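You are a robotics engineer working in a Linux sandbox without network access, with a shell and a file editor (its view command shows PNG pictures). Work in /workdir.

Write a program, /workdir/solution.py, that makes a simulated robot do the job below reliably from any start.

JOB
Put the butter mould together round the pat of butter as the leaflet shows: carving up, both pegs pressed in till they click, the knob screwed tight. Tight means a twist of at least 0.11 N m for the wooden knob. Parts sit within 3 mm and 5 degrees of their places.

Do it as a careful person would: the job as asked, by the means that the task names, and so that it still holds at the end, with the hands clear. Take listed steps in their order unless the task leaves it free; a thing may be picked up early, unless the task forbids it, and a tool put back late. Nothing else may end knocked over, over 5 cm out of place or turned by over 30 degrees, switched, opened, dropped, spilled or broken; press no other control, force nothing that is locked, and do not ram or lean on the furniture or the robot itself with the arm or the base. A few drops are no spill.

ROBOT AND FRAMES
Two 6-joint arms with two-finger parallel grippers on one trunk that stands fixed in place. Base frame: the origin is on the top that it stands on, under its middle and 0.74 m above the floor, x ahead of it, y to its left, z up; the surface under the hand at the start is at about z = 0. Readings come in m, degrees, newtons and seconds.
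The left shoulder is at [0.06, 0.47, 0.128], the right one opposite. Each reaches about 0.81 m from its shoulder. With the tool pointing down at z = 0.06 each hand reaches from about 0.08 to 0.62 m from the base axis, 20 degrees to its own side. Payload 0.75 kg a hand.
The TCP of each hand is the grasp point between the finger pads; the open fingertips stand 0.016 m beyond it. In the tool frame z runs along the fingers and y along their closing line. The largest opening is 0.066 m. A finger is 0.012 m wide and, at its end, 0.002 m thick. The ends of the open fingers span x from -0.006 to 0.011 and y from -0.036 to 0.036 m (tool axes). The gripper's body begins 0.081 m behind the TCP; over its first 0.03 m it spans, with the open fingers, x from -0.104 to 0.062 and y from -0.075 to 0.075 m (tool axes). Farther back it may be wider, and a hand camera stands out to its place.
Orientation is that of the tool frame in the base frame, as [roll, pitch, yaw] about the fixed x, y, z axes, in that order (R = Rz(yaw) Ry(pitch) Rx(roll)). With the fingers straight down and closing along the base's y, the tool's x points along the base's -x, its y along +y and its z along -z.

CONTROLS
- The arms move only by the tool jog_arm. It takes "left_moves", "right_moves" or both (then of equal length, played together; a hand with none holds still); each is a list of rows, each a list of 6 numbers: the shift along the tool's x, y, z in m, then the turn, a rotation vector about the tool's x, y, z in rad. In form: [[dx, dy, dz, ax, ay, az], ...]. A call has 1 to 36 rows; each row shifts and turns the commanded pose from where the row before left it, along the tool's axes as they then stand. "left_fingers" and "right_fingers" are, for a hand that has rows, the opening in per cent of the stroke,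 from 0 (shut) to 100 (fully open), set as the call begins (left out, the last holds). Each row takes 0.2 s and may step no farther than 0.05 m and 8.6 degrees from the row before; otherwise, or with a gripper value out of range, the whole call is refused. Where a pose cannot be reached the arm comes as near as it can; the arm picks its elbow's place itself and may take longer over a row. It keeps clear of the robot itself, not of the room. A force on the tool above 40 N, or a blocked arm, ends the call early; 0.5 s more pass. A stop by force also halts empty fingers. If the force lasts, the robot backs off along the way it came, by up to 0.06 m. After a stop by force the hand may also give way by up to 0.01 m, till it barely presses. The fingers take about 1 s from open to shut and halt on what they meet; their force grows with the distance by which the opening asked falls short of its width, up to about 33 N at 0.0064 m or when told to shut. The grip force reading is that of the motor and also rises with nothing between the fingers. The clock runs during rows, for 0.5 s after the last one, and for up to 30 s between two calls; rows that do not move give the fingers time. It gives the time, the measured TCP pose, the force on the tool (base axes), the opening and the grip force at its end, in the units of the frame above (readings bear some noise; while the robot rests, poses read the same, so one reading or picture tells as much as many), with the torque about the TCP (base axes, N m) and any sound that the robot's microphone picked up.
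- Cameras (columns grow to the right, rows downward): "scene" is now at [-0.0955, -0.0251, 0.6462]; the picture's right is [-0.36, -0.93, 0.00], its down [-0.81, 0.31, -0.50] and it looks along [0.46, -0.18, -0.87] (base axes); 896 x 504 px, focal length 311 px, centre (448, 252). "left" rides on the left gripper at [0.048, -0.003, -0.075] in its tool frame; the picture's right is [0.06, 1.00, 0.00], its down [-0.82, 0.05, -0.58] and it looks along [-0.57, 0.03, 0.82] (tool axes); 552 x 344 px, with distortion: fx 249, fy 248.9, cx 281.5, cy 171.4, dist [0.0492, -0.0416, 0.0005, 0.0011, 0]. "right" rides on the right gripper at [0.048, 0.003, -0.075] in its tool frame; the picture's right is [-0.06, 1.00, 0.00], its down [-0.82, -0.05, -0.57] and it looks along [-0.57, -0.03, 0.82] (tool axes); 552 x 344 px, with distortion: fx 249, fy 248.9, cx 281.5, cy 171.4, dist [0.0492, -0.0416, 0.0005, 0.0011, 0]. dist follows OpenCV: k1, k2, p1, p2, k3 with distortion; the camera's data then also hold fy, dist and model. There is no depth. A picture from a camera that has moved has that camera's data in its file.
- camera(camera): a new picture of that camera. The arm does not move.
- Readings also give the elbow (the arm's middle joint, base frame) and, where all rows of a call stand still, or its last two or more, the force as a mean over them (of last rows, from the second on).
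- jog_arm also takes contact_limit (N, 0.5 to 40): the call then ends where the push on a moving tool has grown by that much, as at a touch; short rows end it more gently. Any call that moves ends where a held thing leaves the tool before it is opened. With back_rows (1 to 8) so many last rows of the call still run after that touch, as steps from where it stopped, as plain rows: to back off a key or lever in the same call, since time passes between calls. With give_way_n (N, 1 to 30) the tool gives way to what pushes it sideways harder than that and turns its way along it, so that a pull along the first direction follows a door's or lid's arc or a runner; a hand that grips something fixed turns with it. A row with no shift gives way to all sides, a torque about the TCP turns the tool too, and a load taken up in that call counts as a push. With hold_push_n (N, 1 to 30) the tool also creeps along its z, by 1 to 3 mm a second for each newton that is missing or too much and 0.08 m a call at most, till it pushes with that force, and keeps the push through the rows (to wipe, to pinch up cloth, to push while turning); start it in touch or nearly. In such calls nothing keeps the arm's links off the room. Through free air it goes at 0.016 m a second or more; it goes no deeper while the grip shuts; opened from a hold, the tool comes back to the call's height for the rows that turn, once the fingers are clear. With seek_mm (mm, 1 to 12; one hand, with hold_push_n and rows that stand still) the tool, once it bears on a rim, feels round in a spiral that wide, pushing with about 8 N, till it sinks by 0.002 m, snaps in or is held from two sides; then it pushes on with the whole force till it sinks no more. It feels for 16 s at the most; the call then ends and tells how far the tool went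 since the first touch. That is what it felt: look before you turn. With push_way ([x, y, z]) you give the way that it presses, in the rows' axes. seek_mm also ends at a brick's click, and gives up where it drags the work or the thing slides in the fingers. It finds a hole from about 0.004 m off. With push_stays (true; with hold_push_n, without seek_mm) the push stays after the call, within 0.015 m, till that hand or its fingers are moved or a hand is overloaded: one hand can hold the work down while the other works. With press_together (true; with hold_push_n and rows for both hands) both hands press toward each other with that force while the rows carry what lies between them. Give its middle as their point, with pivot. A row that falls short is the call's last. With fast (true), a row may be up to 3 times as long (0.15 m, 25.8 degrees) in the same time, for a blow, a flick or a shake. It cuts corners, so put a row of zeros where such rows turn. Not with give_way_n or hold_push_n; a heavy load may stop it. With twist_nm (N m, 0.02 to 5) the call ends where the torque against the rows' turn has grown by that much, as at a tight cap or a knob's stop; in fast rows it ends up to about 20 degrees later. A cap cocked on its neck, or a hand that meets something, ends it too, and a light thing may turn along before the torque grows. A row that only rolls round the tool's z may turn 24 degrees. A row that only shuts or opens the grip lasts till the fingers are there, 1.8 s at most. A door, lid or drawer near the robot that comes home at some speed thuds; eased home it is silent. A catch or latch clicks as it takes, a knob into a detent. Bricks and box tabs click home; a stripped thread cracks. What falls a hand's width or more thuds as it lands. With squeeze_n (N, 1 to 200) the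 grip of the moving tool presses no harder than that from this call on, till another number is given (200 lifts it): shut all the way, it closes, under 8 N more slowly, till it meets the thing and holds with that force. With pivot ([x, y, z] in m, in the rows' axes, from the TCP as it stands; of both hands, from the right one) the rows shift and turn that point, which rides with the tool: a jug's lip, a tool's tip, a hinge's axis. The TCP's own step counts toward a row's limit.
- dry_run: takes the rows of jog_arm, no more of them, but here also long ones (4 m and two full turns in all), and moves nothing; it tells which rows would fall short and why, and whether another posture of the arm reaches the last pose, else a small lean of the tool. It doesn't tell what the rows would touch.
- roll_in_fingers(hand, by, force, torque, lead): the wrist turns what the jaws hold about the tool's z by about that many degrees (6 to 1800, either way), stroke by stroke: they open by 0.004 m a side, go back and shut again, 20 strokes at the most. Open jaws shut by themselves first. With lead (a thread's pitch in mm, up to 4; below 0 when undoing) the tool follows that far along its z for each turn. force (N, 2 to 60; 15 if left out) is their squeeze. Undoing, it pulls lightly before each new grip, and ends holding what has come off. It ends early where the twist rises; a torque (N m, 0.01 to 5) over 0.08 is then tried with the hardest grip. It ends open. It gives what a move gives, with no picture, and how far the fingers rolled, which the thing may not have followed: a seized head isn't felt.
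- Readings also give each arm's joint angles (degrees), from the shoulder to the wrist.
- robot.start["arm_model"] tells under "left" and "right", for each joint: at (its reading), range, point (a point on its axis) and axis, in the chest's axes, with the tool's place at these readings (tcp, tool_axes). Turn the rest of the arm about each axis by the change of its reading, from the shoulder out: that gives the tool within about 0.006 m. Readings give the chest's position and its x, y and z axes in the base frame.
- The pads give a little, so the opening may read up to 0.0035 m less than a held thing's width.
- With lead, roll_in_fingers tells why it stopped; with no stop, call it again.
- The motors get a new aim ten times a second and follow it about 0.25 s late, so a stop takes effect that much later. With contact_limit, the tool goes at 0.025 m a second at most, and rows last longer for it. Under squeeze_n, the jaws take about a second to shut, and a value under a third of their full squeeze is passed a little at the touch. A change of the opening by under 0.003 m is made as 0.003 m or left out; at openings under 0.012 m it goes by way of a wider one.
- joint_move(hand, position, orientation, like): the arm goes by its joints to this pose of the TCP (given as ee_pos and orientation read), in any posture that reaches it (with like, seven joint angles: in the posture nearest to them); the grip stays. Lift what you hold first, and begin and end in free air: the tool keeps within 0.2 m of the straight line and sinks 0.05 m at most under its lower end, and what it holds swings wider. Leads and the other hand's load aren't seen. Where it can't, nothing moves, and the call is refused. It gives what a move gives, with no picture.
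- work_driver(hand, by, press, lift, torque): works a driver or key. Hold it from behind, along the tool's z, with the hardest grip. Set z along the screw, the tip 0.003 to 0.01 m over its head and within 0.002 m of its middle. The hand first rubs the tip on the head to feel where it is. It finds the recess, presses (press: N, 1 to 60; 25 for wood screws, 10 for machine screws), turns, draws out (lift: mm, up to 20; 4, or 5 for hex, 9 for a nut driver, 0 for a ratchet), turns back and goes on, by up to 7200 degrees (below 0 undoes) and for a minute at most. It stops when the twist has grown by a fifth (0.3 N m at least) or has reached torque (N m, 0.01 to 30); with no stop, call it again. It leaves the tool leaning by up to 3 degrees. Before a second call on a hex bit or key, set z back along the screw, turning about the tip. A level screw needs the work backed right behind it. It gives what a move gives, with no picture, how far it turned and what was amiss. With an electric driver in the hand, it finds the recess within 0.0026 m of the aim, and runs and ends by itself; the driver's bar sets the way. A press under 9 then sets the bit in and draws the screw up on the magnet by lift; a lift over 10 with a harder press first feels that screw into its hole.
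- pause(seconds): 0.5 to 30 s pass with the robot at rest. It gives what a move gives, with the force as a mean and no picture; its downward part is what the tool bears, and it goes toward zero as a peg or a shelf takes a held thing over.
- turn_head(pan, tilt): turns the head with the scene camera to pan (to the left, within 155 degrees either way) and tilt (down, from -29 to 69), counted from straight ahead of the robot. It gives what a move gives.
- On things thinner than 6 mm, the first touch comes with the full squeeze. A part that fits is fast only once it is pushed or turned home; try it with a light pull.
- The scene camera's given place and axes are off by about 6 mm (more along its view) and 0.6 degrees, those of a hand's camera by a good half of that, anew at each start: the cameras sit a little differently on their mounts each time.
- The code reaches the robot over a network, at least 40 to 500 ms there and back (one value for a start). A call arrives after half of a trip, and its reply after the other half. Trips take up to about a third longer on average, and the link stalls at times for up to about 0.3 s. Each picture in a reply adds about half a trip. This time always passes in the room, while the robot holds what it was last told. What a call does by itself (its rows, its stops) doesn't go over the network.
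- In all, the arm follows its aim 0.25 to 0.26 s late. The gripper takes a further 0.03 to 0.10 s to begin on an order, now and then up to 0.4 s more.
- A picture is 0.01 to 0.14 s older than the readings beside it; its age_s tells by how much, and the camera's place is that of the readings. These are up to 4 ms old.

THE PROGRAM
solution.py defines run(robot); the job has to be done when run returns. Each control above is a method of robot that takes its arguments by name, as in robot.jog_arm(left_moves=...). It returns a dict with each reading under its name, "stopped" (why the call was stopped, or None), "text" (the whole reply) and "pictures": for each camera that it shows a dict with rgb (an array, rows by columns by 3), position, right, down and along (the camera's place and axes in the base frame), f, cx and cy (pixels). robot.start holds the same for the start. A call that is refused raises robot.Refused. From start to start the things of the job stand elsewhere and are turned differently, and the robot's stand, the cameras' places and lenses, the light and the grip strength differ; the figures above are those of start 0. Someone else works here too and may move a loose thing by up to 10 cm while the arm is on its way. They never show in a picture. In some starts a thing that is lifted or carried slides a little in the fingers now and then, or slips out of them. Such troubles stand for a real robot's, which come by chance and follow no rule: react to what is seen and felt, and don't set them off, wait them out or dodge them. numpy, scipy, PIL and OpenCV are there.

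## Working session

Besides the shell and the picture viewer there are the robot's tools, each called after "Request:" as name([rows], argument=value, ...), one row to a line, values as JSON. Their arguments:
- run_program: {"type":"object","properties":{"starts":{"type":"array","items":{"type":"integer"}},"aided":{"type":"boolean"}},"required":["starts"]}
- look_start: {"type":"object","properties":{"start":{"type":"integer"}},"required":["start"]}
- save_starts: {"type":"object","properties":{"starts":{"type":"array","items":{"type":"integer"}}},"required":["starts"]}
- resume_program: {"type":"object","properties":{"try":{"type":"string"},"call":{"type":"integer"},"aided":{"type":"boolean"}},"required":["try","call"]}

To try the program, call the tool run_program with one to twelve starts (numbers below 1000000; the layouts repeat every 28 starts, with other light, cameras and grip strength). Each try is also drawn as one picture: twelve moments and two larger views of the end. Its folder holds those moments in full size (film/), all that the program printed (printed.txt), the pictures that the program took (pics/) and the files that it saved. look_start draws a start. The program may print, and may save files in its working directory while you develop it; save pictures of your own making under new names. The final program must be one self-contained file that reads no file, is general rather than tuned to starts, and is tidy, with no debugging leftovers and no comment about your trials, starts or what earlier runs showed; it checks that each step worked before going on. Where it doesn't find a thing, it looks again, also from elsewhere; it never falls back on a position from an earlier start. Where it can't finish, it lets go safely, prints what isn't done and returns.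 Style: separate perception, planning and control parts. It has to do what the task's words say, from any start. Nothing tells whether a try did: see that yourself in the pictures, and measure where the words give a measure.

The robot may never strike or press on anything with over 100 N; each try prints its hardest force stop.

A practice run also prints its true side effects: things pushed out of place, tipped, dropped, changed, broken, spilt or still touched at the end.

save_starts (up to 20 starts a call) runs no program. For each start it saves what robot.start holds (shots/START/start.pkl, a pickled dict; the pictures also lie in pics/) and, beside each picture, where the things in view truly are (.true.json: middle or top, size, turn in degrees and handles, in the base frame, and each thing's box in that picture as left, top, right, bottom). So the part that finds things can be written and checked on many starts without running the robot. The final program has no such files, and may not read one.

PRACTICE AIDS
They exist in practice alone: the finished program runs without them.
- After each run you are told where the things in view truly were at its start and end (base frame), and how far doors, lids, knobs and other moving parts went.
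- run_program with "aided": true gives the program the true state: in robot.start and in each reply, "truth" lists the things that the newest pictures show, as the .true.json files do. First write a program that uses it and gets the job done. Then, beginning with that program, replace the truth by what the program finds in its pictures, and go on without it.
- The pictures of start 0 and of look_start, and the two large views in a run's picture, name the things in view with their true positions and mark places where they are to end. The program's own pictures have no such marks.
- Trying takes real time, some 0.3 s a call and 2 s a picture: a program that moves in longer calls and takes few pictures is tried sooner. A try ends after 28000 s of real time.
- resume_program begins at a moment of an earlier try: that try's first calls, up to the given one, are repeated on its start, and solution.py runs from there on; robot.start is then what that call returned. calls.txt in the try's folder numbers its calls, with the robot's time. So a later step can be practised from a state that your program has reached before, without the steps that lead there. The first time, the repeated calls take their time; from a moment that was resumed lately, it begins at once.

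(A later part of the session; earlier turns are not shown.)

```bash
cd /workdir; df -h . | tail -1; du -sh runs/052_start10[01] runs; for r in runs/052_*; do echo "== $r"; grep -E "DROPPED|FOUND|hint|MISHAP|EVENT.*left the" $r/dbg.txt | grep -v "on purpose" | cut -c1-90 | tr -s ' ' | uniq -f1 | awk '{printf "%s | ", $0} /FOUND/{print ""}'; echo; done | cut -c1-260
```

```text
/dev/vda        252G   79G  2.9G  97% /
15G	runs/052_start100
16G	runs/052_start101
48G	runs
== runs/052_start100
109 DROPPED butter [364.19 49.93 139.22] | 115 hint butter [355. 160. 40.] | 134 FOUND butter 0.91 [379.94 134.61 13.51] [-0. -0. -1.] | 
187 MISHAP the butter does not sit in its place | 253 DROPPED side [ 402.62 -210.38 145.46] | 260 hint side [ 50. -600. 40.] | 277 FOUND side 0.2 [-116.2 -732.21 88.69] [-0.96 0.03 -0.29] | 
277 MISHAP the side is nowhere to be seen | 285 hint side [ 415. -200. 40.] | 304 FOUND side 0.58 [ 415.08 -279.29 25.83] [ 0. 0.01 -1. ] | 
405 MISHAP the side does not sit in its place | 518 DROPPED end [ 299.48 -136.32 189.2 ] | 524 hint end [ 325. -205. 40.] | 543 FOUND end 0.49 [ 286.36 -205.13 18.67] [ 0.02 -0.01 -1. ] | 
656 DROPPED yoke [ 218.03 -124.5 174.9 ] | 662 hint yoke [ 190. -190. 40.] | 681 FOUND yoke 0.8 [ 217.35 -161.77 19.27] [ 0.93 -0.03 0.36] | 
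786 MISHAP the yoke finds no way in | 
== runs/052_start101
66 DROPPED block [122.89 178.93 111.03] | 72 hint block [ 90. 185. 40.] | 91 FOUND block 0.71 [110.96 191.06 9.63] [ 0. -0. 1.] | 
149 DROPPED butter [378.77 213.23 132.73] | 155 hint butter [370. 190. 40.] | 174 FOUND butter 0.83 [382.49 233.77 12.78] [-0. 0.01 -1. ] | 
246 DROPPED side [393.18 -94.97 156.5 ] | 252 hint side [420. -80. 40.] | 271 FOUND side 0.75 [ 466.68 -134.38 30.31] [ 0.12 -0.99 -0.01] | 
331 DROPPED side [ 445.31 -143.72 77.8 ] | 338 hint side [ 415. -220. 40.] | 357 FOUND side 0.47 [ 460.9 -144.55 30.32] [ 0.14 -0.99 -0.01] | 
481 DROPPED end [ 278.27 -130.44 216.01] | 487 hint end [280. -90. 40.] | 506 FOUND end 0.72 [291.44 -73.58 17.22] [ 0.91 0.01 -0.41] | 
509 MISHAP the end cannot be gripped as planned | 649 DROPPED yoke [ 260.61 -247.23 87.55] | 655 hint yoke [ 250. -290. 40.] | 674 FOUND yoke 0.55 [ 243.47 -327. 46.96] [-0.02 0. 1. ] | 
874 DROPPED plate [474.95 223.12 171.79] | 880 hint plate [445. 255. 40.] | 897 FOUND plate 0.92 [481.22 229.99 12.79] [-0. 0. -1.] | 
957 MISHAP the plate does not sit in its place | 1199 MISHAP the knob does not get tight | 
== runs/052_start102
69 DROPPED block [189.28 124.8 136.15] | 75 hint block [125. 225. 40.] | 94 FOUND block 0.79 [145.2 216.13 17.49] [0.1 0.12 0.99] | 
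165 DROPPED butter [289.12 151.6 144.83] | 171 hint butter [285. 185. 40.] | 190 FOUND butter 0.87 [274.93 203.21 52.95] [-0.04 -0.01 1. ] | 
245 DROPPED side [ 337.52 -108.7 169.92] | 251 hint side [ 390. -125. 40.] | 270 FOUND side 0.25 [ 375.98 -195.28 26.67] [-0.15 0.02 -0.99] | 
270 MISHAP the side is nowhere to be seen | 327 MISHAP something is in the way of the right arm | 414 DROPPED end [ 247.47 -215.8 180.34] | 420 hint end [ 250. -180. 40.] | 439 FOUND end 0.82 [ 248.42 -217.63 27.64] [-0.8 0.01 -0.6 ] | 
442 MISHAP the end cannot be gripped as planned | 492 MISHAP the hands cannot bring the end to its place | 
== runs/052_start103
64 EVENT jog_arm stopped in row 6 (right hand): the held thing left the tool; the commande | 65 MISHAP the right arm was stopped: stopped in row 6 (right hand): the held thing left th | 72 hint block [110. 70. 40.] | 91 FOUND block 0.84 [120.18 69.53 10.37] [-
189 DROPPED side [ 367.38 -256.99 124.43] | 196 hint side [ 380. -395. 40.] | 213 FOUND side 0.56 [ 371.3 -296.8 25.11] [ 0. 0. -1.] | 
333 DROPPED end [ 243.67 -269.42 152.74] | 339 hint end [ 510. -550. 40.] | 356 FOUND end 0.05 [ 474.25 -554.47 56.6 ] [0.68 0.31 0.66] | 
356 MISHAP the end is nowhere to be seen | 462 MISHAP the end is not where it was | 469 hint end [115. 515. 40.] | 486 FOUND end 0.08 [164.65 491.73 15.83] [-0.82 0.32 -0.47] | 
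486 MISHAP the end is nowhere to be seen | 490 MISHAP the hands cannot bring the end to its place | 
== runs/052_start104
70 DROPPED block [268.19 228.06 123.26] | 76 hint block [245. 240. 40.] | 95 FOUND block 0.8 [247.67 267.21 22.12] [-0. -0. 1.] | 
158 DROPPED butter [350.07 52.11 138.34] | 164 hint butter [350. 165. 40.] | 184 FOUND butter 0.87 [364.29 130.87 13.3 ] [ 0. 0. -1.] | 
298 DROPPED side [ 460.81 -313.95 118.25] | 305 hint side [ 55. -600. 40.] | 323 FOUND side 0.13 [ 46.73 -659.37 60.35] [-0.59 -0.8 0.11] | 
323 MISHAP the side is nowhere to be seen | 331 hint side [ 475. -230. 40.] | 348 FOUND side 0.48 [ 461.31 -311.57 26.79] [ 0. 0.01 -1. ] | 
470 DROPPED end [ 269.31 -236.26 187.14] | 476 hint end [ 275. -250. 40.] | 495 FOUND end 0.36 [ 270.96 -234.8 25.01] [ 0.02 0.09 -1. ] | 
495 MISHAP the end is nowhere to be seen | 499 MISHAP the hands cannot bring the end to its place | 
== runs/052_start105
71 DROPPED block [134.15 -4.4 50.2 ] | 78 hint block [90. 25. 40.] | 97 FOUND block 0.81 [100.66 5.79 10.37] [ 0.01 -0.01 1. ] | 
154 DROPPED butter [292.84 55.07 144.9 ] | 160 hint butter [285. 130. 40.] | 179 FOUND butter 0.9 [303.4 163.34 54.12] [0. 0.01 1. ] | 
232 DROPPED side [ 353.02 -145.41 155.49] | 238 hint side [ 420. -230. 40.] | 257 FOUND side 0.83 [ 372.88 -241.95 96.02] [-0.14 0. 0.99] | 
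361 DROPPED end [ 260.74 -116.85 185.81] | 367 hint end [ 220. -230. 40.] | 386 FOUND end 0.6 [ 245.09 -219.6 73.63] [-0.22 -0.01 0.97] | 
444 DROPPED end [ 249.12 -185.7 187.64] | 450 hint end [ 230. -195. 40.] | 469 FOUND end 0.91 [ 243.38 -165.05 31.42] [ 1. 0.01 -0.01] | 
597 DROPPED yoke [ 184.87 -275.57 87.63] | 604 hint yoke [ 140. -375. 40.] | 624 FOUND yoke 0.72 [ 137.84 -374.03 6.41] [ 0.78 -0.04 -0.62] | 
624 MISHAP the hands cannot bring the yoke to its place | 
== runs/052_start106
52 MISHAP the hands cannot bring the block to its place | 
== runs/052_start107
65 DROPPED block [254.32 173.48 104.46] | 71 hint block [490. 525. 40.] | 88 FOUND block 0.06 [641.91 382.9 26.48] [-0.25 0.43 -0.87] | 
88 MISHAP the block is nowhere to be seen | 165 DROPPED butter [379.03 148.68 112.39] | 172 hint butter [355. 135. 40.] | 192 FOUND butter 0.93 [376.31 148.02 52.97] [-0. -0. 1.] | 
246 DROPPED side [ 491.02 -287.86 120.26] | 253 hint side [ 495. -550. 40.] | 270 FOUND side 0.15 [ 569.79 -417.77 -1.36] [-0.03 0.35 -0.94] | 
270 MISHAP the side is nowhere to be seen | 278 hint side [ 520. -365. 40.] | 295 FOUND side 0.53 [ 491.9 -287.89 25.64] [ 0. -0. -1.] | 
584 DROPPED yoke [ 283. -252.21 127.63] | 590 hint yoke [ 220. -335. 40.] | 610 FOUND yoke 0.85 [ 242.47 -339.95 40.31] [0.01 0.12 0.99] | 
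664 MISHAP the yoke does not sit in its place | 707 MISHAP the yoke is not to be seen where it should be | 732 MISHAP the mould is not to be seen where it should be | 776 MISHAP something is in the way of the right arm | 
== runs/052_start108
67 DROPPED block [256.83 216.73 76.69] | 74 hint block [220. 265. 40.] | 93 FOUND block 0.78 [226.9 304.71 22.65] [ 0. -0. 1.] | 
138 MISHAP the butter cannot be gripped as planned | 192 MISHAP the butter does not sit in its place | 310 DROPPED side [ 477.82 -138.87 120.07] | 317 hint side [ 455. -185. 40.] | 336 FOUND side 0.35 [ 479.97 -143.35 26.73] [-0.04 0.09 -1. ] | 
336 MISHAP the side is nowhere to be seen | 343 MISHAP the side is not where it was | 349 hint side [ 80. 600. 40.] | 368 FOUND side 0.07 [-80.92 758.91 112.22] [ 0.84 -0.06 0.54] | 
368 MISHAP the side is nowhere to be seen | 375 MISHAP the side is not where it was | 
== runs/052_start109
113 DROPPED butter [321.98 107. 142.72] | 119 hint butter [505. 520. 40.] | 136 FOUND butter 0.0 [658.94 384.8 157.72] [ 0.77 0.23 -0.6 ] | 
136 MISHAP the butter is nowhere to be seen | 194 DROPPED side [ 337.42 -117.12 167.7 ] | 200 hint side [ 385. -130. 40.] | 219 FOUND side 0.28 [ 372.23 -211.08 30.06] [-0.28 0.01 -0.96] | 
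219 MISHAP the side is nowhere to be seen | 340 DROPPED end [ 244.86 -217.69 180.54] | 346 hint end [ 520. -565. 40.] | 363 FOUND end 0.13 [ 505.75 -596.16 18.54] [ 0.8 0.45 -0.39] | 
363 MISHAP the end is nowhere to be seen | 413 MISHAP the end is not where it was | 420 hint end [100. 515. 40.] | 420 MISHAP the end is nowhere to be seen | 424 hint end [ 100. -595. 40.] | 443 FOUND end 0.17 [ 186.95 -585.37 44.54] [-0.76 0.49 0.42] | 
443 MISHAP the end is nowhere to be seen | 450 MISHAP the end is not where it was | 457 hint end [ 55. 570. 40.] | 474 FOUND end 0.0 [-56. 707.7 31.89] [-0.17 -0.89 -0.42] | 
474 MISHAP the end is nowhere to be seen | 
== runs/052_start110
70 DROPPED block [245.76 177.58 100.54] | 76 hint block [210. 245. 40.] | 95 FOUND block 0.91 [212.09 272.56 22.36] [ 0. -0.01 1. ] | 
154 DROPPED butter [295.58 138.43 143.52] | 160 hint butter [255. 150. 40.] | 179 FOUND butter 0.89 [291.94 141.34 51.6 ] [0.01 0. 1. ] | 
235 DROPPED side [ 321.97 -101.25 225.47] | 241 hint side [ 310. -110. 40.] | 260 FOUND side 0.85 [ 293.06 -138.91 34.55] [-0.04 1. -0.04] | 
361 MISHAP the side finds no way in | 453 MISHAP something is in the way of the left arm | 457 MISHAP the left arm has no free path | 
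== runs/052_start111
112 DROPPED butter [370.11 103.17 139.86] | 118 hint butter [390. 140. 40.] | 137 FOUND butter 0.77 [384.41 171.73 14.34] [ 0. -0. -1.] | 
341 DROPPED end [ 298.35 -152.12 196.79] | 347 hint end [ 305. -165. 40.] | 366 FOUND end 0.47 [ 293.94 -171.97 23. ] [-0.01 0. -1. ] | 
549 DROPPED peg [408.84 -48.73 232.17] | 555 hint peg [525. -45. 40.] | 574 FOUND peg 0.31 [676. 30.52 7.15] [-1. 0.01 0.05] | 
574 MISHAP the peg is nowhere to be seen | 632 MISHAP the peg is not where it was | 638 hint peg [510. 520. 40.] | 655 FOUND peg 0.0 [587.73 364.9 8.76] [ 0.87 -0.32 -0.37] | 
655 MISHAP the peg is nowhere to be seen | 662 MISHAP the peg is not where it was | 668 hint peg [ 85. 600. 40.] | 687 FOUND peg 0.35 [179.41 516.91 7.18] [1. 0.02 0.03] | 
687 MISHAP the peg is nowhere to be seen | 694 MISHAP the peg is not where it was | 
```

```bash
df -h /workdir | tail -1; cd /workdir; du -sh runs/* 2>/dev/null | sort -h | tail -30; wc -l src/*.py; ls dev
```

```text
/dev/vda        252G   79G  2.9G  97% /
132M	runs/051_start56
133M	runs/049_start8
135M	runs/049_start15
135M	runs/050_start48
137M	runs/050_start43
137M	runs/051_start68
138M	runs/049_start28
139M	runs/051_start44
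140M	runs/049_start2
141M	runs/048_start39
145M	runs/050_start35
147M	runs/051_start47
149M	runs/049_start6
150M	runs/048_start31
151M	runs/038_start32
159M	runs/049_start32
159M	runs/050_start36
171M	runs/049_start9
207M	runs/038_start29
1.8G	runs/052_start108
2.8G	runs/052_start110
3.3G	runs/052_start102
3.3G	runs/052_start104
3.6G	runs/052_start109
4.0G	runs/052_start103
6.0G	runs/052_start105
7.9G	runs/052_start107
8.6G	runs/052_start111
15G	runs/052_start100
16G	runs/052_start101
   187 src/a_geometry.py
   248 src/b_models.py
   556 src/c_perception.py
   144 src/d_world.py
   189 src/e_observer.py
   552 src/f_planning.py
   175 src/g_arm.py
   493 src/h_job.py
  2544 total
T0.pkl
__pycache__
b1.py
basefit.pkl
basefit2.pkl
bot.py
build.py
built.py
c1.py
c2.py
calls.py
ck.py
d1.py
exp.py
exp_full.py
exp_plain.py
f1.py
final.py
fing.pkl
h1.py
h2.py
h3.py
h4.py
h5.py
harness.py
head.py
hyst.pkl
ims_base.pkl
ims_block.pkl
ims_end.pkl
ims_pegs.pkl
ims_plate.pkl
ims_side.pkl
ims_yoke.pkl
j1.py
j2.py
j3.py
k1.py
k2.py
k3.py
k4.py
k5.py
k6.py
k7.py
kin.py
lint.py
load.py
mask_left.npy
mask_right.npy
mont.py
old_job.py
p1.py
p2.py
p3.py
p4.py
peck.py
pole.py
pole2.py
pole3.py
q0.py
raw.py
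s1.py
s2.py
show.py
sub.py
t1.py
t2.py
t3.py
t4.py
t5.py
t6.py
t7.py
top.py
v1.py
v2.py
v3.py
v4.py
vis0.py
w1.py
```

```bash
cd /workdir; cat dev/harness.py; cat dev/exp.py; cat dev/exp_plain.py; cat dev/build.py; cat solution.py
```

```text
import pickle,time,os,traceback,importlib,io,sys,cv2,numpy as np
np.set_printoptions(precision=2,suppress=True,linewidth=200)
import built
def packed(r):
    r=dict(r); r.pop('truth',None)
    if r.get('pictures'): r['pictures']={k:{**d,'rgb':cv2.imencode('.png',np.asarray(d['rgb']))[1]} for k,d in r['pictures'].items()}
    return r
def unpacked(r):
    for d in (r.get('pictures') or {}).values(): d['rgb']=cv2.imdecode(d['rgb'],-1)
    return r
def read_log(run):
    f=open(run+'/log.pkl','rb'); st=unpacked(pickle.load(f)); L=[]
    try:
        while True: L.append(pickle.load(f))
    except (EOFError,pickle.UnpicklingError): return st,L
class Proxy:
    """Counts and logs the calls."""
    def __init__(s,robot,n=0):
        s.r=robot; s.n=n; s.start=robot.start; s.Refused=robot.Refused; s.clock=robot.start.get('clock',0); s.job=None; s.real=0
        s.log=open('log.pkl','wb'); pickle.dump(packed(robot.start),s.log)
    def __getattr__(s,name):
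        if name.startswith('__'): raise AttributeError(name)
        def f(**k):
            t=time.time(); r=getattr(s.r,name)(**k); s.n+=1; built.CALL[0]=s.n; s.clock=r.get('clock',s.clock); s.real+=time.time()-t
            s.last=r; s.dt=time.time()-t
            if r.get('stopped') or r.get('heard'): built.dbg('EVENT',name,r.get('stopped'),r.get('heard'))
            pickle.dump((s.n,name,k,packed(r),snapshot(s.job) if name=='camera' else None),s.log); s.log.flush(); return r
        return f
def bare(d):
    p=built.Picture.__new__(built.Picture); p.__dict__.update(d); p.clear=cv2.imdecode(d['clear'],-1); return p
class P(pickle.Pickler):
    def persistent_id(s,o):
        if isinstance(o,Proxy): return 'robot'
        if isinstance(o,built.Shape):
            for k,v in built.SHAPES.items():
                if v is o: return k
    def reducer_override(s,o):
        if isinstance(o,built.Picture): return bare,({**{k:getattr(o,k) for k in('focal','centre','distortion','pose')},'clear':cv2.imencode('.png',o.clear)[1]},)
        return NotImplemented
class U(pickle.Unpickler):
    robot=None
    def persistent_load(s,k): return s.robot if k=='robot' else built.SHAPES[k]
def snapshot(job):
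    b=io.BytesIO(); P(b).dump(job); return b.getvalue()
def restore(data,robot=None):
    u=U(io.BytesIO(data)); u.robot=robot; return u.load()
def save(job,name):
    pickle.dump((job.robot.n,snapshot(job)),open(f'ck_{name}.pkl','wb')); built.dbg(f'[ck {name} call {job.robot.n} t={job.robot.clock:.0f} real {time.time()-T0:.0f} robot {job.robot.real:.0f} cpu {time.process_time():.0f}]')
def run(robot):
    global T0; T0=time.time()
    import exp
    p=Proxy(robot); built.OUT[0]=open('dbg.txt','w',buffering=1)
    if exp.RESUME:
        p.n,data=pickle.load(open(f'/workdir/runs/{exp.RESUME[0]}/ck_{exp.RESUME[1]}.pkl','rb')); job=restore(data,p)
    else: job=built.Job(p)
    p.job=job
    try: exp.main(job)
    except BaseException as e:
        traceback.print_exc(file=built.OUT[0]); print('EXC',repr(e),[f'{f.name}:{f.lineno}' for f in traceback.extract_tb(e.__traceback__)[2:]])
    finally:
        save(job,'last'); print(f'[last call {p.n} real {time.time()-T0:.0f}]')
from built import *
import built,harness,time,pickle
from harness import save
S=spread(1,1)
RESUME=None
DROP=0.6
rng=np.random.default_rng()
state={'armed':False,'left':None}
jog0,fetch0,seek0=Arm.jog,Mover.fetch,Mover.seek
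def jog(arm,poses,opening=None,**o):
    if state['armed'] and arm.part and opening is None and not o:
        if state['left'] is None: state['left']=rng.uniform(.02,.17)
        d=np.cumsum([apart(a,b)[0] for a,b in zip([arm.command]+poses,poses)])
        k=int(np.searchsorted(d,state['left'])); state['left']-=d[-1]
        if k<len(poses):
            state['armed']=False
            k=max(k-1,0)
            if k: jog0(arm,poses[:k])
            jog0(arm,poses[k:k+3],min(.066,arm.taken.width+.006),squeeze_n=200); arm.wait(1); jog0(arm,[arm.command],0)
            built.dbg('DROPPED',arm.part.kind,(arm.tool@arm.grip)[:3,3]*1000)
            raise Trouble('dropped on purpose')
    return jog0(arm,poses,opening,**o)
def seek(m,part,survey):
    seek0(m,part,survey)
Arm.jog=jog
def main(job):
    job.ATTEMPTS=5
    if not hasattr(job,'done'):
        job.persist(job.calibrate); job.done=0; save(job,'cal')
    while job.done<12:
        state.update(armed=rng.random()<DROP,left=None)
        job.persist(job.seat,job.STEPS[job.done]); job.done+=1; save(job,f's{job.done}')
    job.clear_hands(); print('ALL DONE')
from built import *
import built,harness,time,pickle
from harness import save
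S=spread(1,1)
RESUME=None
def main(job):
    job.ATTEMPTS=4
    if not hasattr(job,'done'):
        job.persist(job.calibrate); job.done=0; save(job,'cal')
    while job.done<12:
        job.persist(job.seat,job.STEPS[job.done]); job.done+=1; save(job,f's{job.done}')
    job.clear_hands(); print('ALL DONE')
import glob,sys,re
src=''.join(open(f).read() for f in sorted(glob.glob('/workdir/src/[a-z]_*.py')))
DBG='''
QUIET=[False]; OUT=[None]; CALL=[0]
def dbg(*a):
    if not QUIET[0]: print(CALL[0],*[round(float(x),2) if isinstance(x,(float,np.floating)) else x for x in a],file=OUT[0])
'''
open('/workdir/dev/built.py','w').write(src+DBG)
final=re.sub(r'(?m)^ *dbg\(.*\n','',src)
compile(src,'built','exec'); compile(final,'final','exec'); open('/workdir/dev/final.py','w').write(final)
if len(sys.argv)>1 and sys.argv[1]=='final': open('/workdir/solution.py','w').write(final)
else: open('/workdir/solution.py','w').write("import sys\nsys.path.insert(0,'/workdir/dev')\nimport harness\ndef run(robot):\n    harness.run(robot)\n")
import sys
sys.path.insert(0,'/workdir/dev')
import harness
def run(robot):
    harness.run(robot)
```

```bash
cd /workdir; cat src/a_geometry.py src/b_models.py
```

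```text
"""Assembles the butter mould with two arms, as its leaflet shows.

The file has five parts: geometry, the models of the things, perception,
planning, and control. Poses are 4 x 4 matrices in the base frame, in metres.
"""
import contextlib
import copy
import functools
import itertools

import cv2
import numpy as np
from scipy.ndimage import gaussian_filter, map_coordinates
from scipy.optimize import least_squares, linprog
from scipy.spatial import cKDTree
from scipy.spatial.transform import Rotation

# ======================================================================
# Geometry
# ======================================================================

MM = 1e-3
DEG = np.pi / 180
EYE = np.eye(3)
X, Y, Z = EYE


class Trouble(Exception):
    """A step that did not work out."""


def turn(vector):
    return Rotation.from_rotvec(vector).as_matrix()


def turn_vector(rotation):
    return Rotation.from_matrix(rotation).as_rotvec()


def frame(rotation=EYE, position=(0, 0, 0)):
    pose = np.eye(4)
    pose[:3, :3], pose[:3, 3] = rotation, position
    return pose


def at(x, y, z, yaw=0):
    """A level pose, from millimetres and degrees."""
    return frame(turn(Z * yaw * DEG), np.array([x, y, z]) * MM)


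def inverse(pose):
    return frame(pose[:3, :3].T, -pose[:3, :3].T @ pose[:3, 3])


def carry(pose, points):
    """Points of a frame as its parent sees them; poses may come in a stack."""
    return points @ np.swapaxes(pose[..., :3, :3], -1, -2) + pose[..., None, :3, 3]


def nudged(pose, change):
    """The pose shifted and turned about its own origin, along its parent's axes."""
    return frame(turn(change[3:]) @ pose[:3, :3], pose[:3, 3] + change[:3])


def shifted(pose, shift):
    return frame(pose[:3, :3], pose[:3, 3] + shift)


def difference(pose, other):
    """The change by which `nudged` takes `other` to `pose`."""
    return np.r_[pose[:3, 3] - other[:3, 3], turn_vector(pose[:3, :3] @ other[:3, :3].T)]


def lever(arm):
    """Turns a change of a pose into the change of a pose that is fixed to it, so far off."""
    return np.block([[EYE, np.cross(arm, EYE)], [0 * EYE, EYE]])


def apart(pose, other):
    change = difference(pose, other)
    return np.linalg.norm(change[:3]), np.linalg.norm(change[3:])


def line(start, end, step, twist=None):
    """Evenly spaced poses after `start` and up to `end`."""
    count = int(max(np.divide(apart(end, start), [step, twist or step / MM * 0.4 * DEG]))) + 1
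    return [nudged(start, difference(end, start) * (k + 1) / count) for k in range(count)]


def unit(vectors):
    return vectors / (np.linalg.norm(vectors, axis=-1, keepdims=True) + 1e-12)


def span(reach, step):
    count = int(round(reach / step))
    return np.arange(-count, count + 1) * step


def spread(shift, tilt):
    """Six standard deviations from millimetres and degrees, one or three of each."""
    return np.r_[np.broadcast_to(shift, 3) * MM, np.broadcast_to(tilt, 3) * DEG]


def box(x0, x1, y0, y1, z0, z1):
    """Lower and upper corner of a box, from millimetres."""
    return np.sort(np.array([[x0, y0, z0], [x1, y1, z1]], float), axis=0) * MM


def box_distance(points, boxes):
    """Signed distance from each point to the nearest of the boxes."""
    excess = np.abs(points[..., None, :] - boxes.mean(1)) - (boxes[:, 1] - boxes[:, 0]) / 2
    outside = np.sqrt((np.maximum(excess, 0) ** 2).sum(-1))
    return (outside + np.minimum(excess.max(-1), 0)).min(-1)


def box_points(bounds, step):
    """Points that cover the faces of a box."""
    axes = [np.linspace(low, high, 1 + int(np.ceil((high - low) / step))) for low, high in bounds.T]
    points = np.array(list(itertools.product(*axes)))
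    return points[(np.isclose(points, bounds[0]) | np.isclose(points, bounds[1])).any(1)]


def behind(points, eye, boxes):
    """Which points the boxes hide from the eye."""
    ray = eye - points
    ray[np.abs(ray) < 1e-12] = 1e-12
    first = (boxes[:, 0] + 0.05 * MM - points[:, None]) / ray[:, None]
    second = (boxes[:, 1] - 0.05 * MM - points[:, None]) / ray[:, None]
    enter, leave = np.minimum(first, second).max(2), np.maximum(first, second).min(2)
    return ((leave > np.maximum(enter, 0)) & (enter < 1)).any(1)


class Kinematics:
    """One arm's chain of six joints; the angles carry the right arm's signs."""

    UPPER_ARM = np.array([0.05955, 0, 0.3])
    FOREARM, HAND = 0.3, 0.1998
    BEND = np.arctan2(UPPER_ARM[0], UPPER_ARM[2])
    LOW = np.array([-100, -100, 22, -150, 8, -170]) * DEG
    HIGH = np.array([100, 68, 170, 150, 123, 170]) * DEG

    def __init__(self, shoulder):
        self.shoulder = np.array(shoulder, float)

    @staticmethod
    def about_z(angle):
        c, s = np.cos(angle), np.sin(angle)
        return np.array([[c, -s, 0], [s, c, 0], [0, 0, 1]])

    @staticmethod
    def about_y(angle):
        c, s = np.cos(angle), np.sin(angle)
        return np.array([[c, 0, s], [0, 1, 0], [-s, 0, c]])

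    def chain(self, q):
        """The elbow's place, the wrist's place and the tool's pose."""
        upper = self.about_z(q[0]) @ self.about_y(q[1])
        fore = upper @ self.about_y(q[2])
        tool = fore @ self.about_z(q[3]) @ self.about_y(q[4]) @ self.about_z(q[5])
        elbow = self.shoulder + upper @ self.UPPER_ARM
        wrist = elbow + fore[:, 2] * self.FOREARM
        return elbow, wrist, frame(tool, wrist + tool[:, 2] * self.HAND)

    def forward(self, q):
        return self.chain(q)[2]

    def solve(self, pose):
        """Joint angles for the pose, elbow up; the arm is straight where it is out of reach."""
        wrist = pose[:3, 3] - pose[:3, 2] * self.HAND - self.shoulder
        upper, fore = np.linalg.norm(self.UPPER_ARM), self.FOREARM
        bend = np.arccos(np.clip((wrist @ wrist - upper ** 2 - fore ** 2) / (2 * upper * fore), -1, 1))
        waist = np.arctan2(wrist[1], wrist[0])
        shoulder = (np.arctan2(np.hypot(wrist[0], wrist[1]), wrist[2]) - self.BEND
                    - np.arctan2(fore * np.sin(bend), upper + fore * np.cos(bend)))
        elbow = bend + self.BEND
        rest = (self.about_z(waist) @ self.about_y(shoulder + elbow)).T @ pose[:3, :3]
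        return np.array([waist, shoulder, elbow, np.arctan2(rest[1, 2], rest[0, 2]),
                         np.arccos(np.clip(rest[2, 2], -1, 1)), np.arctan2(rest[2, 1], -rest[2, 0])])

    def levers(self, q):
        """How far the tool sinks for each radian that a joint turns."""
        height = self.forward(q)[2, 3]
        return np.array([height - self.forward(q + 1e-4 * step)[2, 3] for step in np.eye(6)]) / 1e-4

    def within_limits(self, q):
        return bool(np.all(q > self.LOW) and np.all(q < self.HIGH))


# ======================================================================
# Models of the things (millimetres; a part's origin is the middle of its top)
# ======================================================================


class Solid:
    """Boxes that hide what lies behind them and are in the way."""

    def __init__(self, boxes):
        self.boxes = np.array(boxes)
        self.bounds = np.array([self.boxes[:, 0].min(0), self.boxes[:, 1].max(0)])


class Shape(Solid):
    """A solid of boxes less boxes, or a turned profile, with the edges that pictures show.

    Marks are thin lines that help to find the shape but not to measure it; their edge numbers are negative.
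    """

    def __init__(self, add=(), cut=(), circles=(), lines=(), marks=(), profile=None, rounding=0):
        self.rounding = rounding * MM
        self.profile = None if profile is None else np.array(profile, float) * MM
        segments = [np.array(line, float) * MM for line in lines]
        circles = [np.array(circle, float) * MM for circle in circles]
        if profile is None:
            boxes, edges = self.carve(add, cut)
            segments += [edge - np.sign(edge - boxes[0].mean(0)) * self.rounding for edge in edges]
        else:
            pairs = zip(profile, profile[1:])
            boxes = [box(-r, r, -r, r, z0, z1) for (r0, z0), (r1, z1) in pairs for r in [0.42 * (r0 + r1)]
                     if z0 > z1]
            circles += [np.array([0, 0, z, r]) for r, z in self.profile]
        pieces = [self.along_line(*segment) for segment in segments]
        pieces += [self.along_circle(*circle) for circle in circles]
        marks = [self.along_line(*np.array(mark, float) * MM) for mark in marks]
        self.points, self.tangents, edge = self.joined(marks + pieces)
        self.edge = edge - len(marks)
        super().__init__(boxes)
        self.skin = np.concatenate([box_points(b, 8 * MM) for b in self.boxes])
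        self.core = np.concatenate([0.6 * box_points(b, 12 * MM) + 0.4 * b.mean(0) for b in self.boxes])

    @staticmethod
    def carve(add, cut):
        """Boxes that fill the solid, and its edges."""
        corners = np.array(list(add) + list(cut))
        grid = [np.unique(corners[:, :, axis].round(7)) for axis in range(3)]
        middles = np.stack(np.meshgrid(*[(g[1:] + g[:-1]) / 2 for g in grid], indexing="ij"), -1)
        full = np.zeros(middles.shape[:3], bool)
        for boxes, value in ((add, True), (cut, False)):
            for low, high in boxes:
                full[np.all((middles > low) & (middles < high), -1)] = value
        edges = []
        for axis in range(3):
            i, j = [other for other in range(3) if other != axis]
            cells = np.pad(full, 1).astype(int).transpose(i, j, axis)
            sharp = (cells[1:, 1:] + cells[:-1, 1:] + cells[1:, :-1] + cells[:-1, :-1]) % 2
            for a, b in zip(*np.nonzero(sharp.any(2))):
                for ends in np.nonzero(np.diff(sharp[a, b]))[0].reshape(-1, 2):
                    edge = np.zeros((2, 3))
                    edge[:, i], edge[:, j], edge[:, axis] = grid[i][a], grid[j][b], grid[axis][ends]
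                    edges.append(edge)
        boxes, left = [], full.copy()
        while left.any():
            low = np.array(np.unravel_index(np.argmax(left), left.shape))
            high = low + 1
            for axis, step in enumerate(np.eye(3, dtype=int)):
                while high[axis] < full.shape[axis] and full[tuple(map(slice, low, high + step))].all():
                    high = high + step
                while low[axis] > 0 and full[tuple(map(slice, low - step, high))].all():
                    low = low - step
            left[tuple(map(slice, low, high))] = False
            boxes.append([[grid[axis][corner[axis]] for axis in range(3)] for corner in (low, high)])
        return np.array(boxes), edges

    @staticmethod
    def along_line(start, end):
        length = np.linalg.norm(end - start)
        count = int(np.clip(length / (1.5 * MM), 1, 45))
        margin = min(0.5, 0.7 * MM / length)
        share = margin + (1 - 2 * margin) * (np.arange(count) + 0.5) / count
        return start + (end - start) * share[:, None], np.tile(unit(end - start), (count, 1))

    @staticmethod
    def along_circle(x, y, z, radius):
        angle = np.linspace(0, 2 * np.pi, int(np.clip(radius * 4 / MM, 12, 40)), endpoint=False)
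        cos, sin, zero = np.cos(angle), np.sin(angle), 0 * angle
        return [x, y, z] + radius * np.c_[cos, sin, zero], np.c_[-sin, cos, zero]

    @staticmethod
    def joined(pieces):
        edge = np.concatenate([[k] * len(points) for k, (points, _) in enumerate(pieces)])
        return np.concatenate([p for p, _ in pieces]), np.concatenate([t for _, t in pieces]), edge

    def outline(self, eye):
        """The edge points that the shape itself leaves in sight, their tangents and edge numbers."""
        points, tangents, edge = self.points, self.tangents, self.edge
        if self.profile is not None:
            points, tangents, edge, seen = self.turned_outline(eye)
        elif self.rounding:
            outward = np.sign(points - self.bounds.mean(0)) * (1 - np.abs(tangents))
            normal = unit(np.cross(tangents, eye - points))
            normal *= np.sign((normal * outward).sum(1))[:, None]
            points, seen = points + normal * self.rounding, (normal * outward > -1e-6).all(1)
        else:
            seen = ~behind(points, eye, self.boxes)
        return points[seen], tangents[seen], edge[seen]

    def turned_outline(self, eye):
        """The top's rim, and the line along which the smooth surface turns away from the eye."""
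        (radii, heights), points = self.profile.T, self.points
        slopes = np.diff(np.r_[[[0, 0]], self.profile, [[0, heights[-1]]]], axis=0)
        outward = (unit(points[:, :2]) * (eye - points)[:, :2]).sum(1)
        facing = [slopes[k, 0] * (eye - points)[:, 2] > slopes[k, 1] * outward for k in (self.edge, self.edge + 1)]
        keep = (facing[0] != facing[1]) | (self.edge == 0)
        points, tangents, edge = points[keep], self.tangents[keep], np.minimum(self.edge[keep], 1)
        bearing, distance = np.arctan2(eye[1], eye[0]), np.hypot(eye[0], eye[1]) + 1e-9
        for (r0, z0), (r1, z1) in zip(self.profile, self.profile[1:]):
            cos = (r0 + (r1 - r0) / (z1 - z0 - 1e-9) * (eye[2] - z0)) / distance
            for side in (1, -1) if abs(cos) < 1 else ():
                out = turn(Z * (bearing + side * np.arccos(cos))) @ X
                more, along = self.along_line(out * r0 + Z * z0, out * r1 + Z * z1)
                points, tangents = np.r_[points, more], np.r_[tangents, side * along]
                edge = np.r_[edge, [1] * len(more)]
        probe = points + unit(eye - points) * np.geomspace(0.5 * MM, 0.11, 40)[:, None, None]
        radius = np.interp(-probe[..., 2], -heights, radii, left=0, right=0)
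        return points, tangents, edge, ~(np.hypot(probe[..., 0], probe[..., 1]) < radius - 0.03 * MM).any(0)


class Group(Solid):
    """Shapes that stand square to one another, as one shape."""

    def __init__(self, members):
        self.members = members
        super().__init__([np.sort(carry(pose, b), axis=0) for shape, pose in members for b in shape.boxes])
        self.core = np.concatenate([carry(pose, shape.core) for shape, pose in members])

    def outline(self, eye):
        pieces = []
        for k, (shape, pose) in enumerate(self.members):
            points, tangents, edge = shape.outline(carry(inverse(pose), eye[None])[0])
            pieces.append((carry(pose, points), tangents @ pose[:3, :3].T, np.where(edge < 0, edge, edge + 1000 * k)))
        points, tangents, edge = map(np.concatenate, zip(*pieces))
        seen = ~behind(points, eye, self.boxes)
        return points[seen], tangents[seen], edge[seen]


def both_ends(*boxes):
    return [b for one in boxes for b in (one, np.sort(one * [-1, 1, 1], axis=0))]


def both_sides(*boxes):
    return [b for one in boxes for b in (one, np.sort(one * [1, -1, 1], axis=0))]


BOARD_TOP, BASE_TOP = 12 * MM, 32 * MM
SHAPES = {
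    "base": Shape([box(-105, 105, -60, 60, -20, 0)],
                  [box(-49.9, 49.9, -29.9, 29.9, -4, 1)] + both_sides(box(-30.4, 30.4, 31.6, 40.4, -12, 1)),
                  circles=[(73, 0, 0, 4.3), (-73, 0, 0, 4.3)]),
    "block": Shape([box(-49.5, 49.5, -29.5, 29.5, -12, 0)], circles=[(0, 0, 0, 5.2)],
                   marks=[[(-41, y, 0), (41, y, 0)] for y in (-23.9, 23.9)]
                   + [[(x, -20, 0), (x, 20, 0)] for x in (-44.4, 44.4)]),
    "butter": Shape([box(-47, 47, -27, 27, -40, 0)], rounding=4.2),
    "side": Shape([box(-90, 90, -6, 6, -62, 0), box(-30, 30, -4, 4, -72, -62)],
                  both_ends(box(49.6, 58.6, 1, 7, -63, 1), box(64.6, 81.5, -7, 7, -8, 1))),
    "end": Shape([box(-4, 4, -34.5, 34.5, -62, 0)]),
    "yoke": Shape([box(-8, 8, -53, 53, -34, 0)], [box(-9, 9, -43, 43, -35, -14)], circles=[(0, 0, 0, 4.6)]),
    "peg": Shape(profile=[(5, 0), (9, -4), (9, -15), (4, -15), (4, -92.5), (3.4, -94.6), (2, -96), (0.1, -96.5)]),
    "plate": Shape([box(-49, 49, -29, 29, -12, 0)]),
    "knob": Shape(profile=[(12, 0), (16, -5), (15.1, -17.7), (10.2, -23), (9.8, -32)]),
    "board": Shape([box(-155, 155, -420, 420, -12, 0), box(23, 127, -280, -190, 0, 14),
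                    box(-127, -43, -223, -147, 0, 16), box(69, 101, -50, 50, 0, 34.5)]),
}

# What else is in the way: the leaflet (in the work board's frame), the table, the camera's pole and the arms' feet.
LEAFLET = Solid([box(0, 20, -235, 235, 0, 300)]), at(165, 272, -12) @ frame(turn(Y * 28 * DEG))
TABLE = Solid([box(-500, 1200, -1200, 1200, -500, 0)]), np.eye(4)
STANDS = Solid([box(-52, 52, -25, 25, 0, 50), box(-46, 46, -42, 42, 0, 50), box(-29, 29, -51, 51, 0, 50),
                box(-60, 39, -36, 36, 0, 150), box(-90, 22, -25, 25, 0, 400)]
               + both_sides(box(-150, 110, 365, 575, 0, 22), box(0, 170, 420, 530, 0, 22),
                            box(-20, 140, 392, 548, 0, 170))), np.eye(4)

FOREARM = Solid([box(-30, 330, -35, 35, -35, 35)])

# Log red over green, log blue over green and log green, each against the work board's.
RED_WOOD, PALE_WOOD, DARK_WOOD = (1.35, -1.16, -0.3), (0.69, -0.69, 1.1), (1.1, -0.7, -1.4)
COLOURS = {"base": RED_WOOD, "plate": RED_WOOD, "butter": (0.52, -1.44, 1.5), "yoke": DARK_WOOD,
           "knob": DARK_WOOD, "block": PALE_WOOD, "side": PALE_WOOD, "end": PALE_WOOD, "peg": PALE_WOOD}

# Where the racks hold their parts, in the work board's frame.
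RACKED = {"side": [at(43, -235, 76, -90), at(107, -235, 76, -90)],
          "end": [at(-85, -161, 62, -90), at(-85, -209, 62, -90)],
          "peg": [at(85, 28, 96.5), at(85, -28, 96.5)]}

# Where the parts belong, in the base's frame, and the turns that leave each part as it is.
SEATS = {"block": [at(0, 0, 8)], "butter": [at(0, 0, 48)], "side": [at(0, -36, 62), at(0, 36, 62, 180)],
         "end": [at(54.1, 0, 62), at(-54.1, 0, 62)], "yoke": [at(73, 0, 68), at(-73, 0, 68)],
         "peg": [at(73, 0, 83.5), at(-73, 0, 83.5)], "plate": [at(0, 0, 60)], "knob": [at(0, 0, 94)]}
ROUND = [at(0, 0, 0, yaw) for yaw in range(0, 360, 20)]
ALIKE = {kind: {"side": ROUND[:1], "peg": ROUND, "knob": ROUND}.get(kind, ROUND[::9]) for kind in SEATS}

# The ways in which a loose part may lie.
ON_X_FACE, ON_Y_FACE = turn(Y * 90 * DEG), turn(X * 90 * DEG)
LYING = {"yoke": [EYE, ON_X_FACE], "side": [ON_Y_FACE, ON_Y_FACE.T], "end": [ON_X_FACE], "peg": [ON_X_FACE]}

# The plate's bright stud, and the board in tiles.
STUD = np.array([[0, 0, 2], [0, 0, 4], [0, 0, 6]]) * MM
TILES = Solid([box(x - 15, x + 15, y - 16, y + 16, -1, 0) for x in span(135, 27) for y in span(400, 25)])

FULL_OPENING = 0.066

# The edges of a finger that its camera sees, from the finger's inner face.
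FINGER_TIP, FINGER_HEEL = np.array([9.13, 0.23, 17.19]) * MM, np.array([-0.82, -0.25, 15.99]) * MM
FINGER_INNER, FINGER_OUTER = np.array([-21.35, 5.53, -40]) * MM, np.array([15.18, 15.58, -15]) * MM
FINGER_END, PADS = np.array([4, 0, 16.5]) * MM, np.array([4, 0, 11.5]) * MM


def on_finger(points, side, opening):
    return points * [1, side, 1] + Y * side * opening / 2


def finger_shape(opening):
    lines = [(FINGER_TIP, FINGER_HEEL), (FINGER_HEEL, FINGER_INNER), (FINGER_TIP, FINGER_OUTER)]
    return Shape([box(-1, 1, -1, 1, -301, -300)],
                 lines=[on_finger(np.array(line), side, opening) / MM for line in lines for side in (1, -1)])


@functools.lru_cache(None)
def hand_model(opening):
    """The hand as a shape, and points on it with the room that each of them needs."""
    levels = np.array([17, 14, 10, 5, 0, -8, -18, -30, -42, -56, -74.0])
    back = np.interp(-levels, [-17, 42, 56, 74], [-1, -33, -33, -22])
    front = np.interp(-levels, [-17, 42, 56, 74], [9.5, 26, 26, 22])
    inner = opening / MM / 2 + np.interp(-levels, [-10, 42], [0, 4])
    outer = opening / MM / 2 + np.interp(-levels, [-17, 42], [2, 29])
    finger = np.array([(x, side * y, z) for z, x0, x1, y0, y1 in zip(levels, back, front, inner, outer)
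                       for x in np.linspace(x0, x1, 5) for y in (y0, y1) for side in (1, -1)]) * MM
    body = [box(-28, 28, -76, 76, -106, -74), box(35, 63, -13, 13, -88, -62),
            box(-110, -28, -23, 23, -137, -82), box(-35, 35, -38, 38, -225, -106)]
    points = np.concatenate([finger] + [box_points(b, 14 * MM) for b in body])
    slabs = both_sides(*[box(back[k + 1], front[k + 1], inner[k], outer[k + 1], levels[k + 1], levels[k])
                         for k in range(len(levels) - 1)])
    return Solid(np.array(slabs + body)), points, np.interp(-points[:, 2], [-0.005, 0.07], [0, 0.007])


def hand_at(tool, opening):
    return hand_model(round(opening, 3))[0], tool
```

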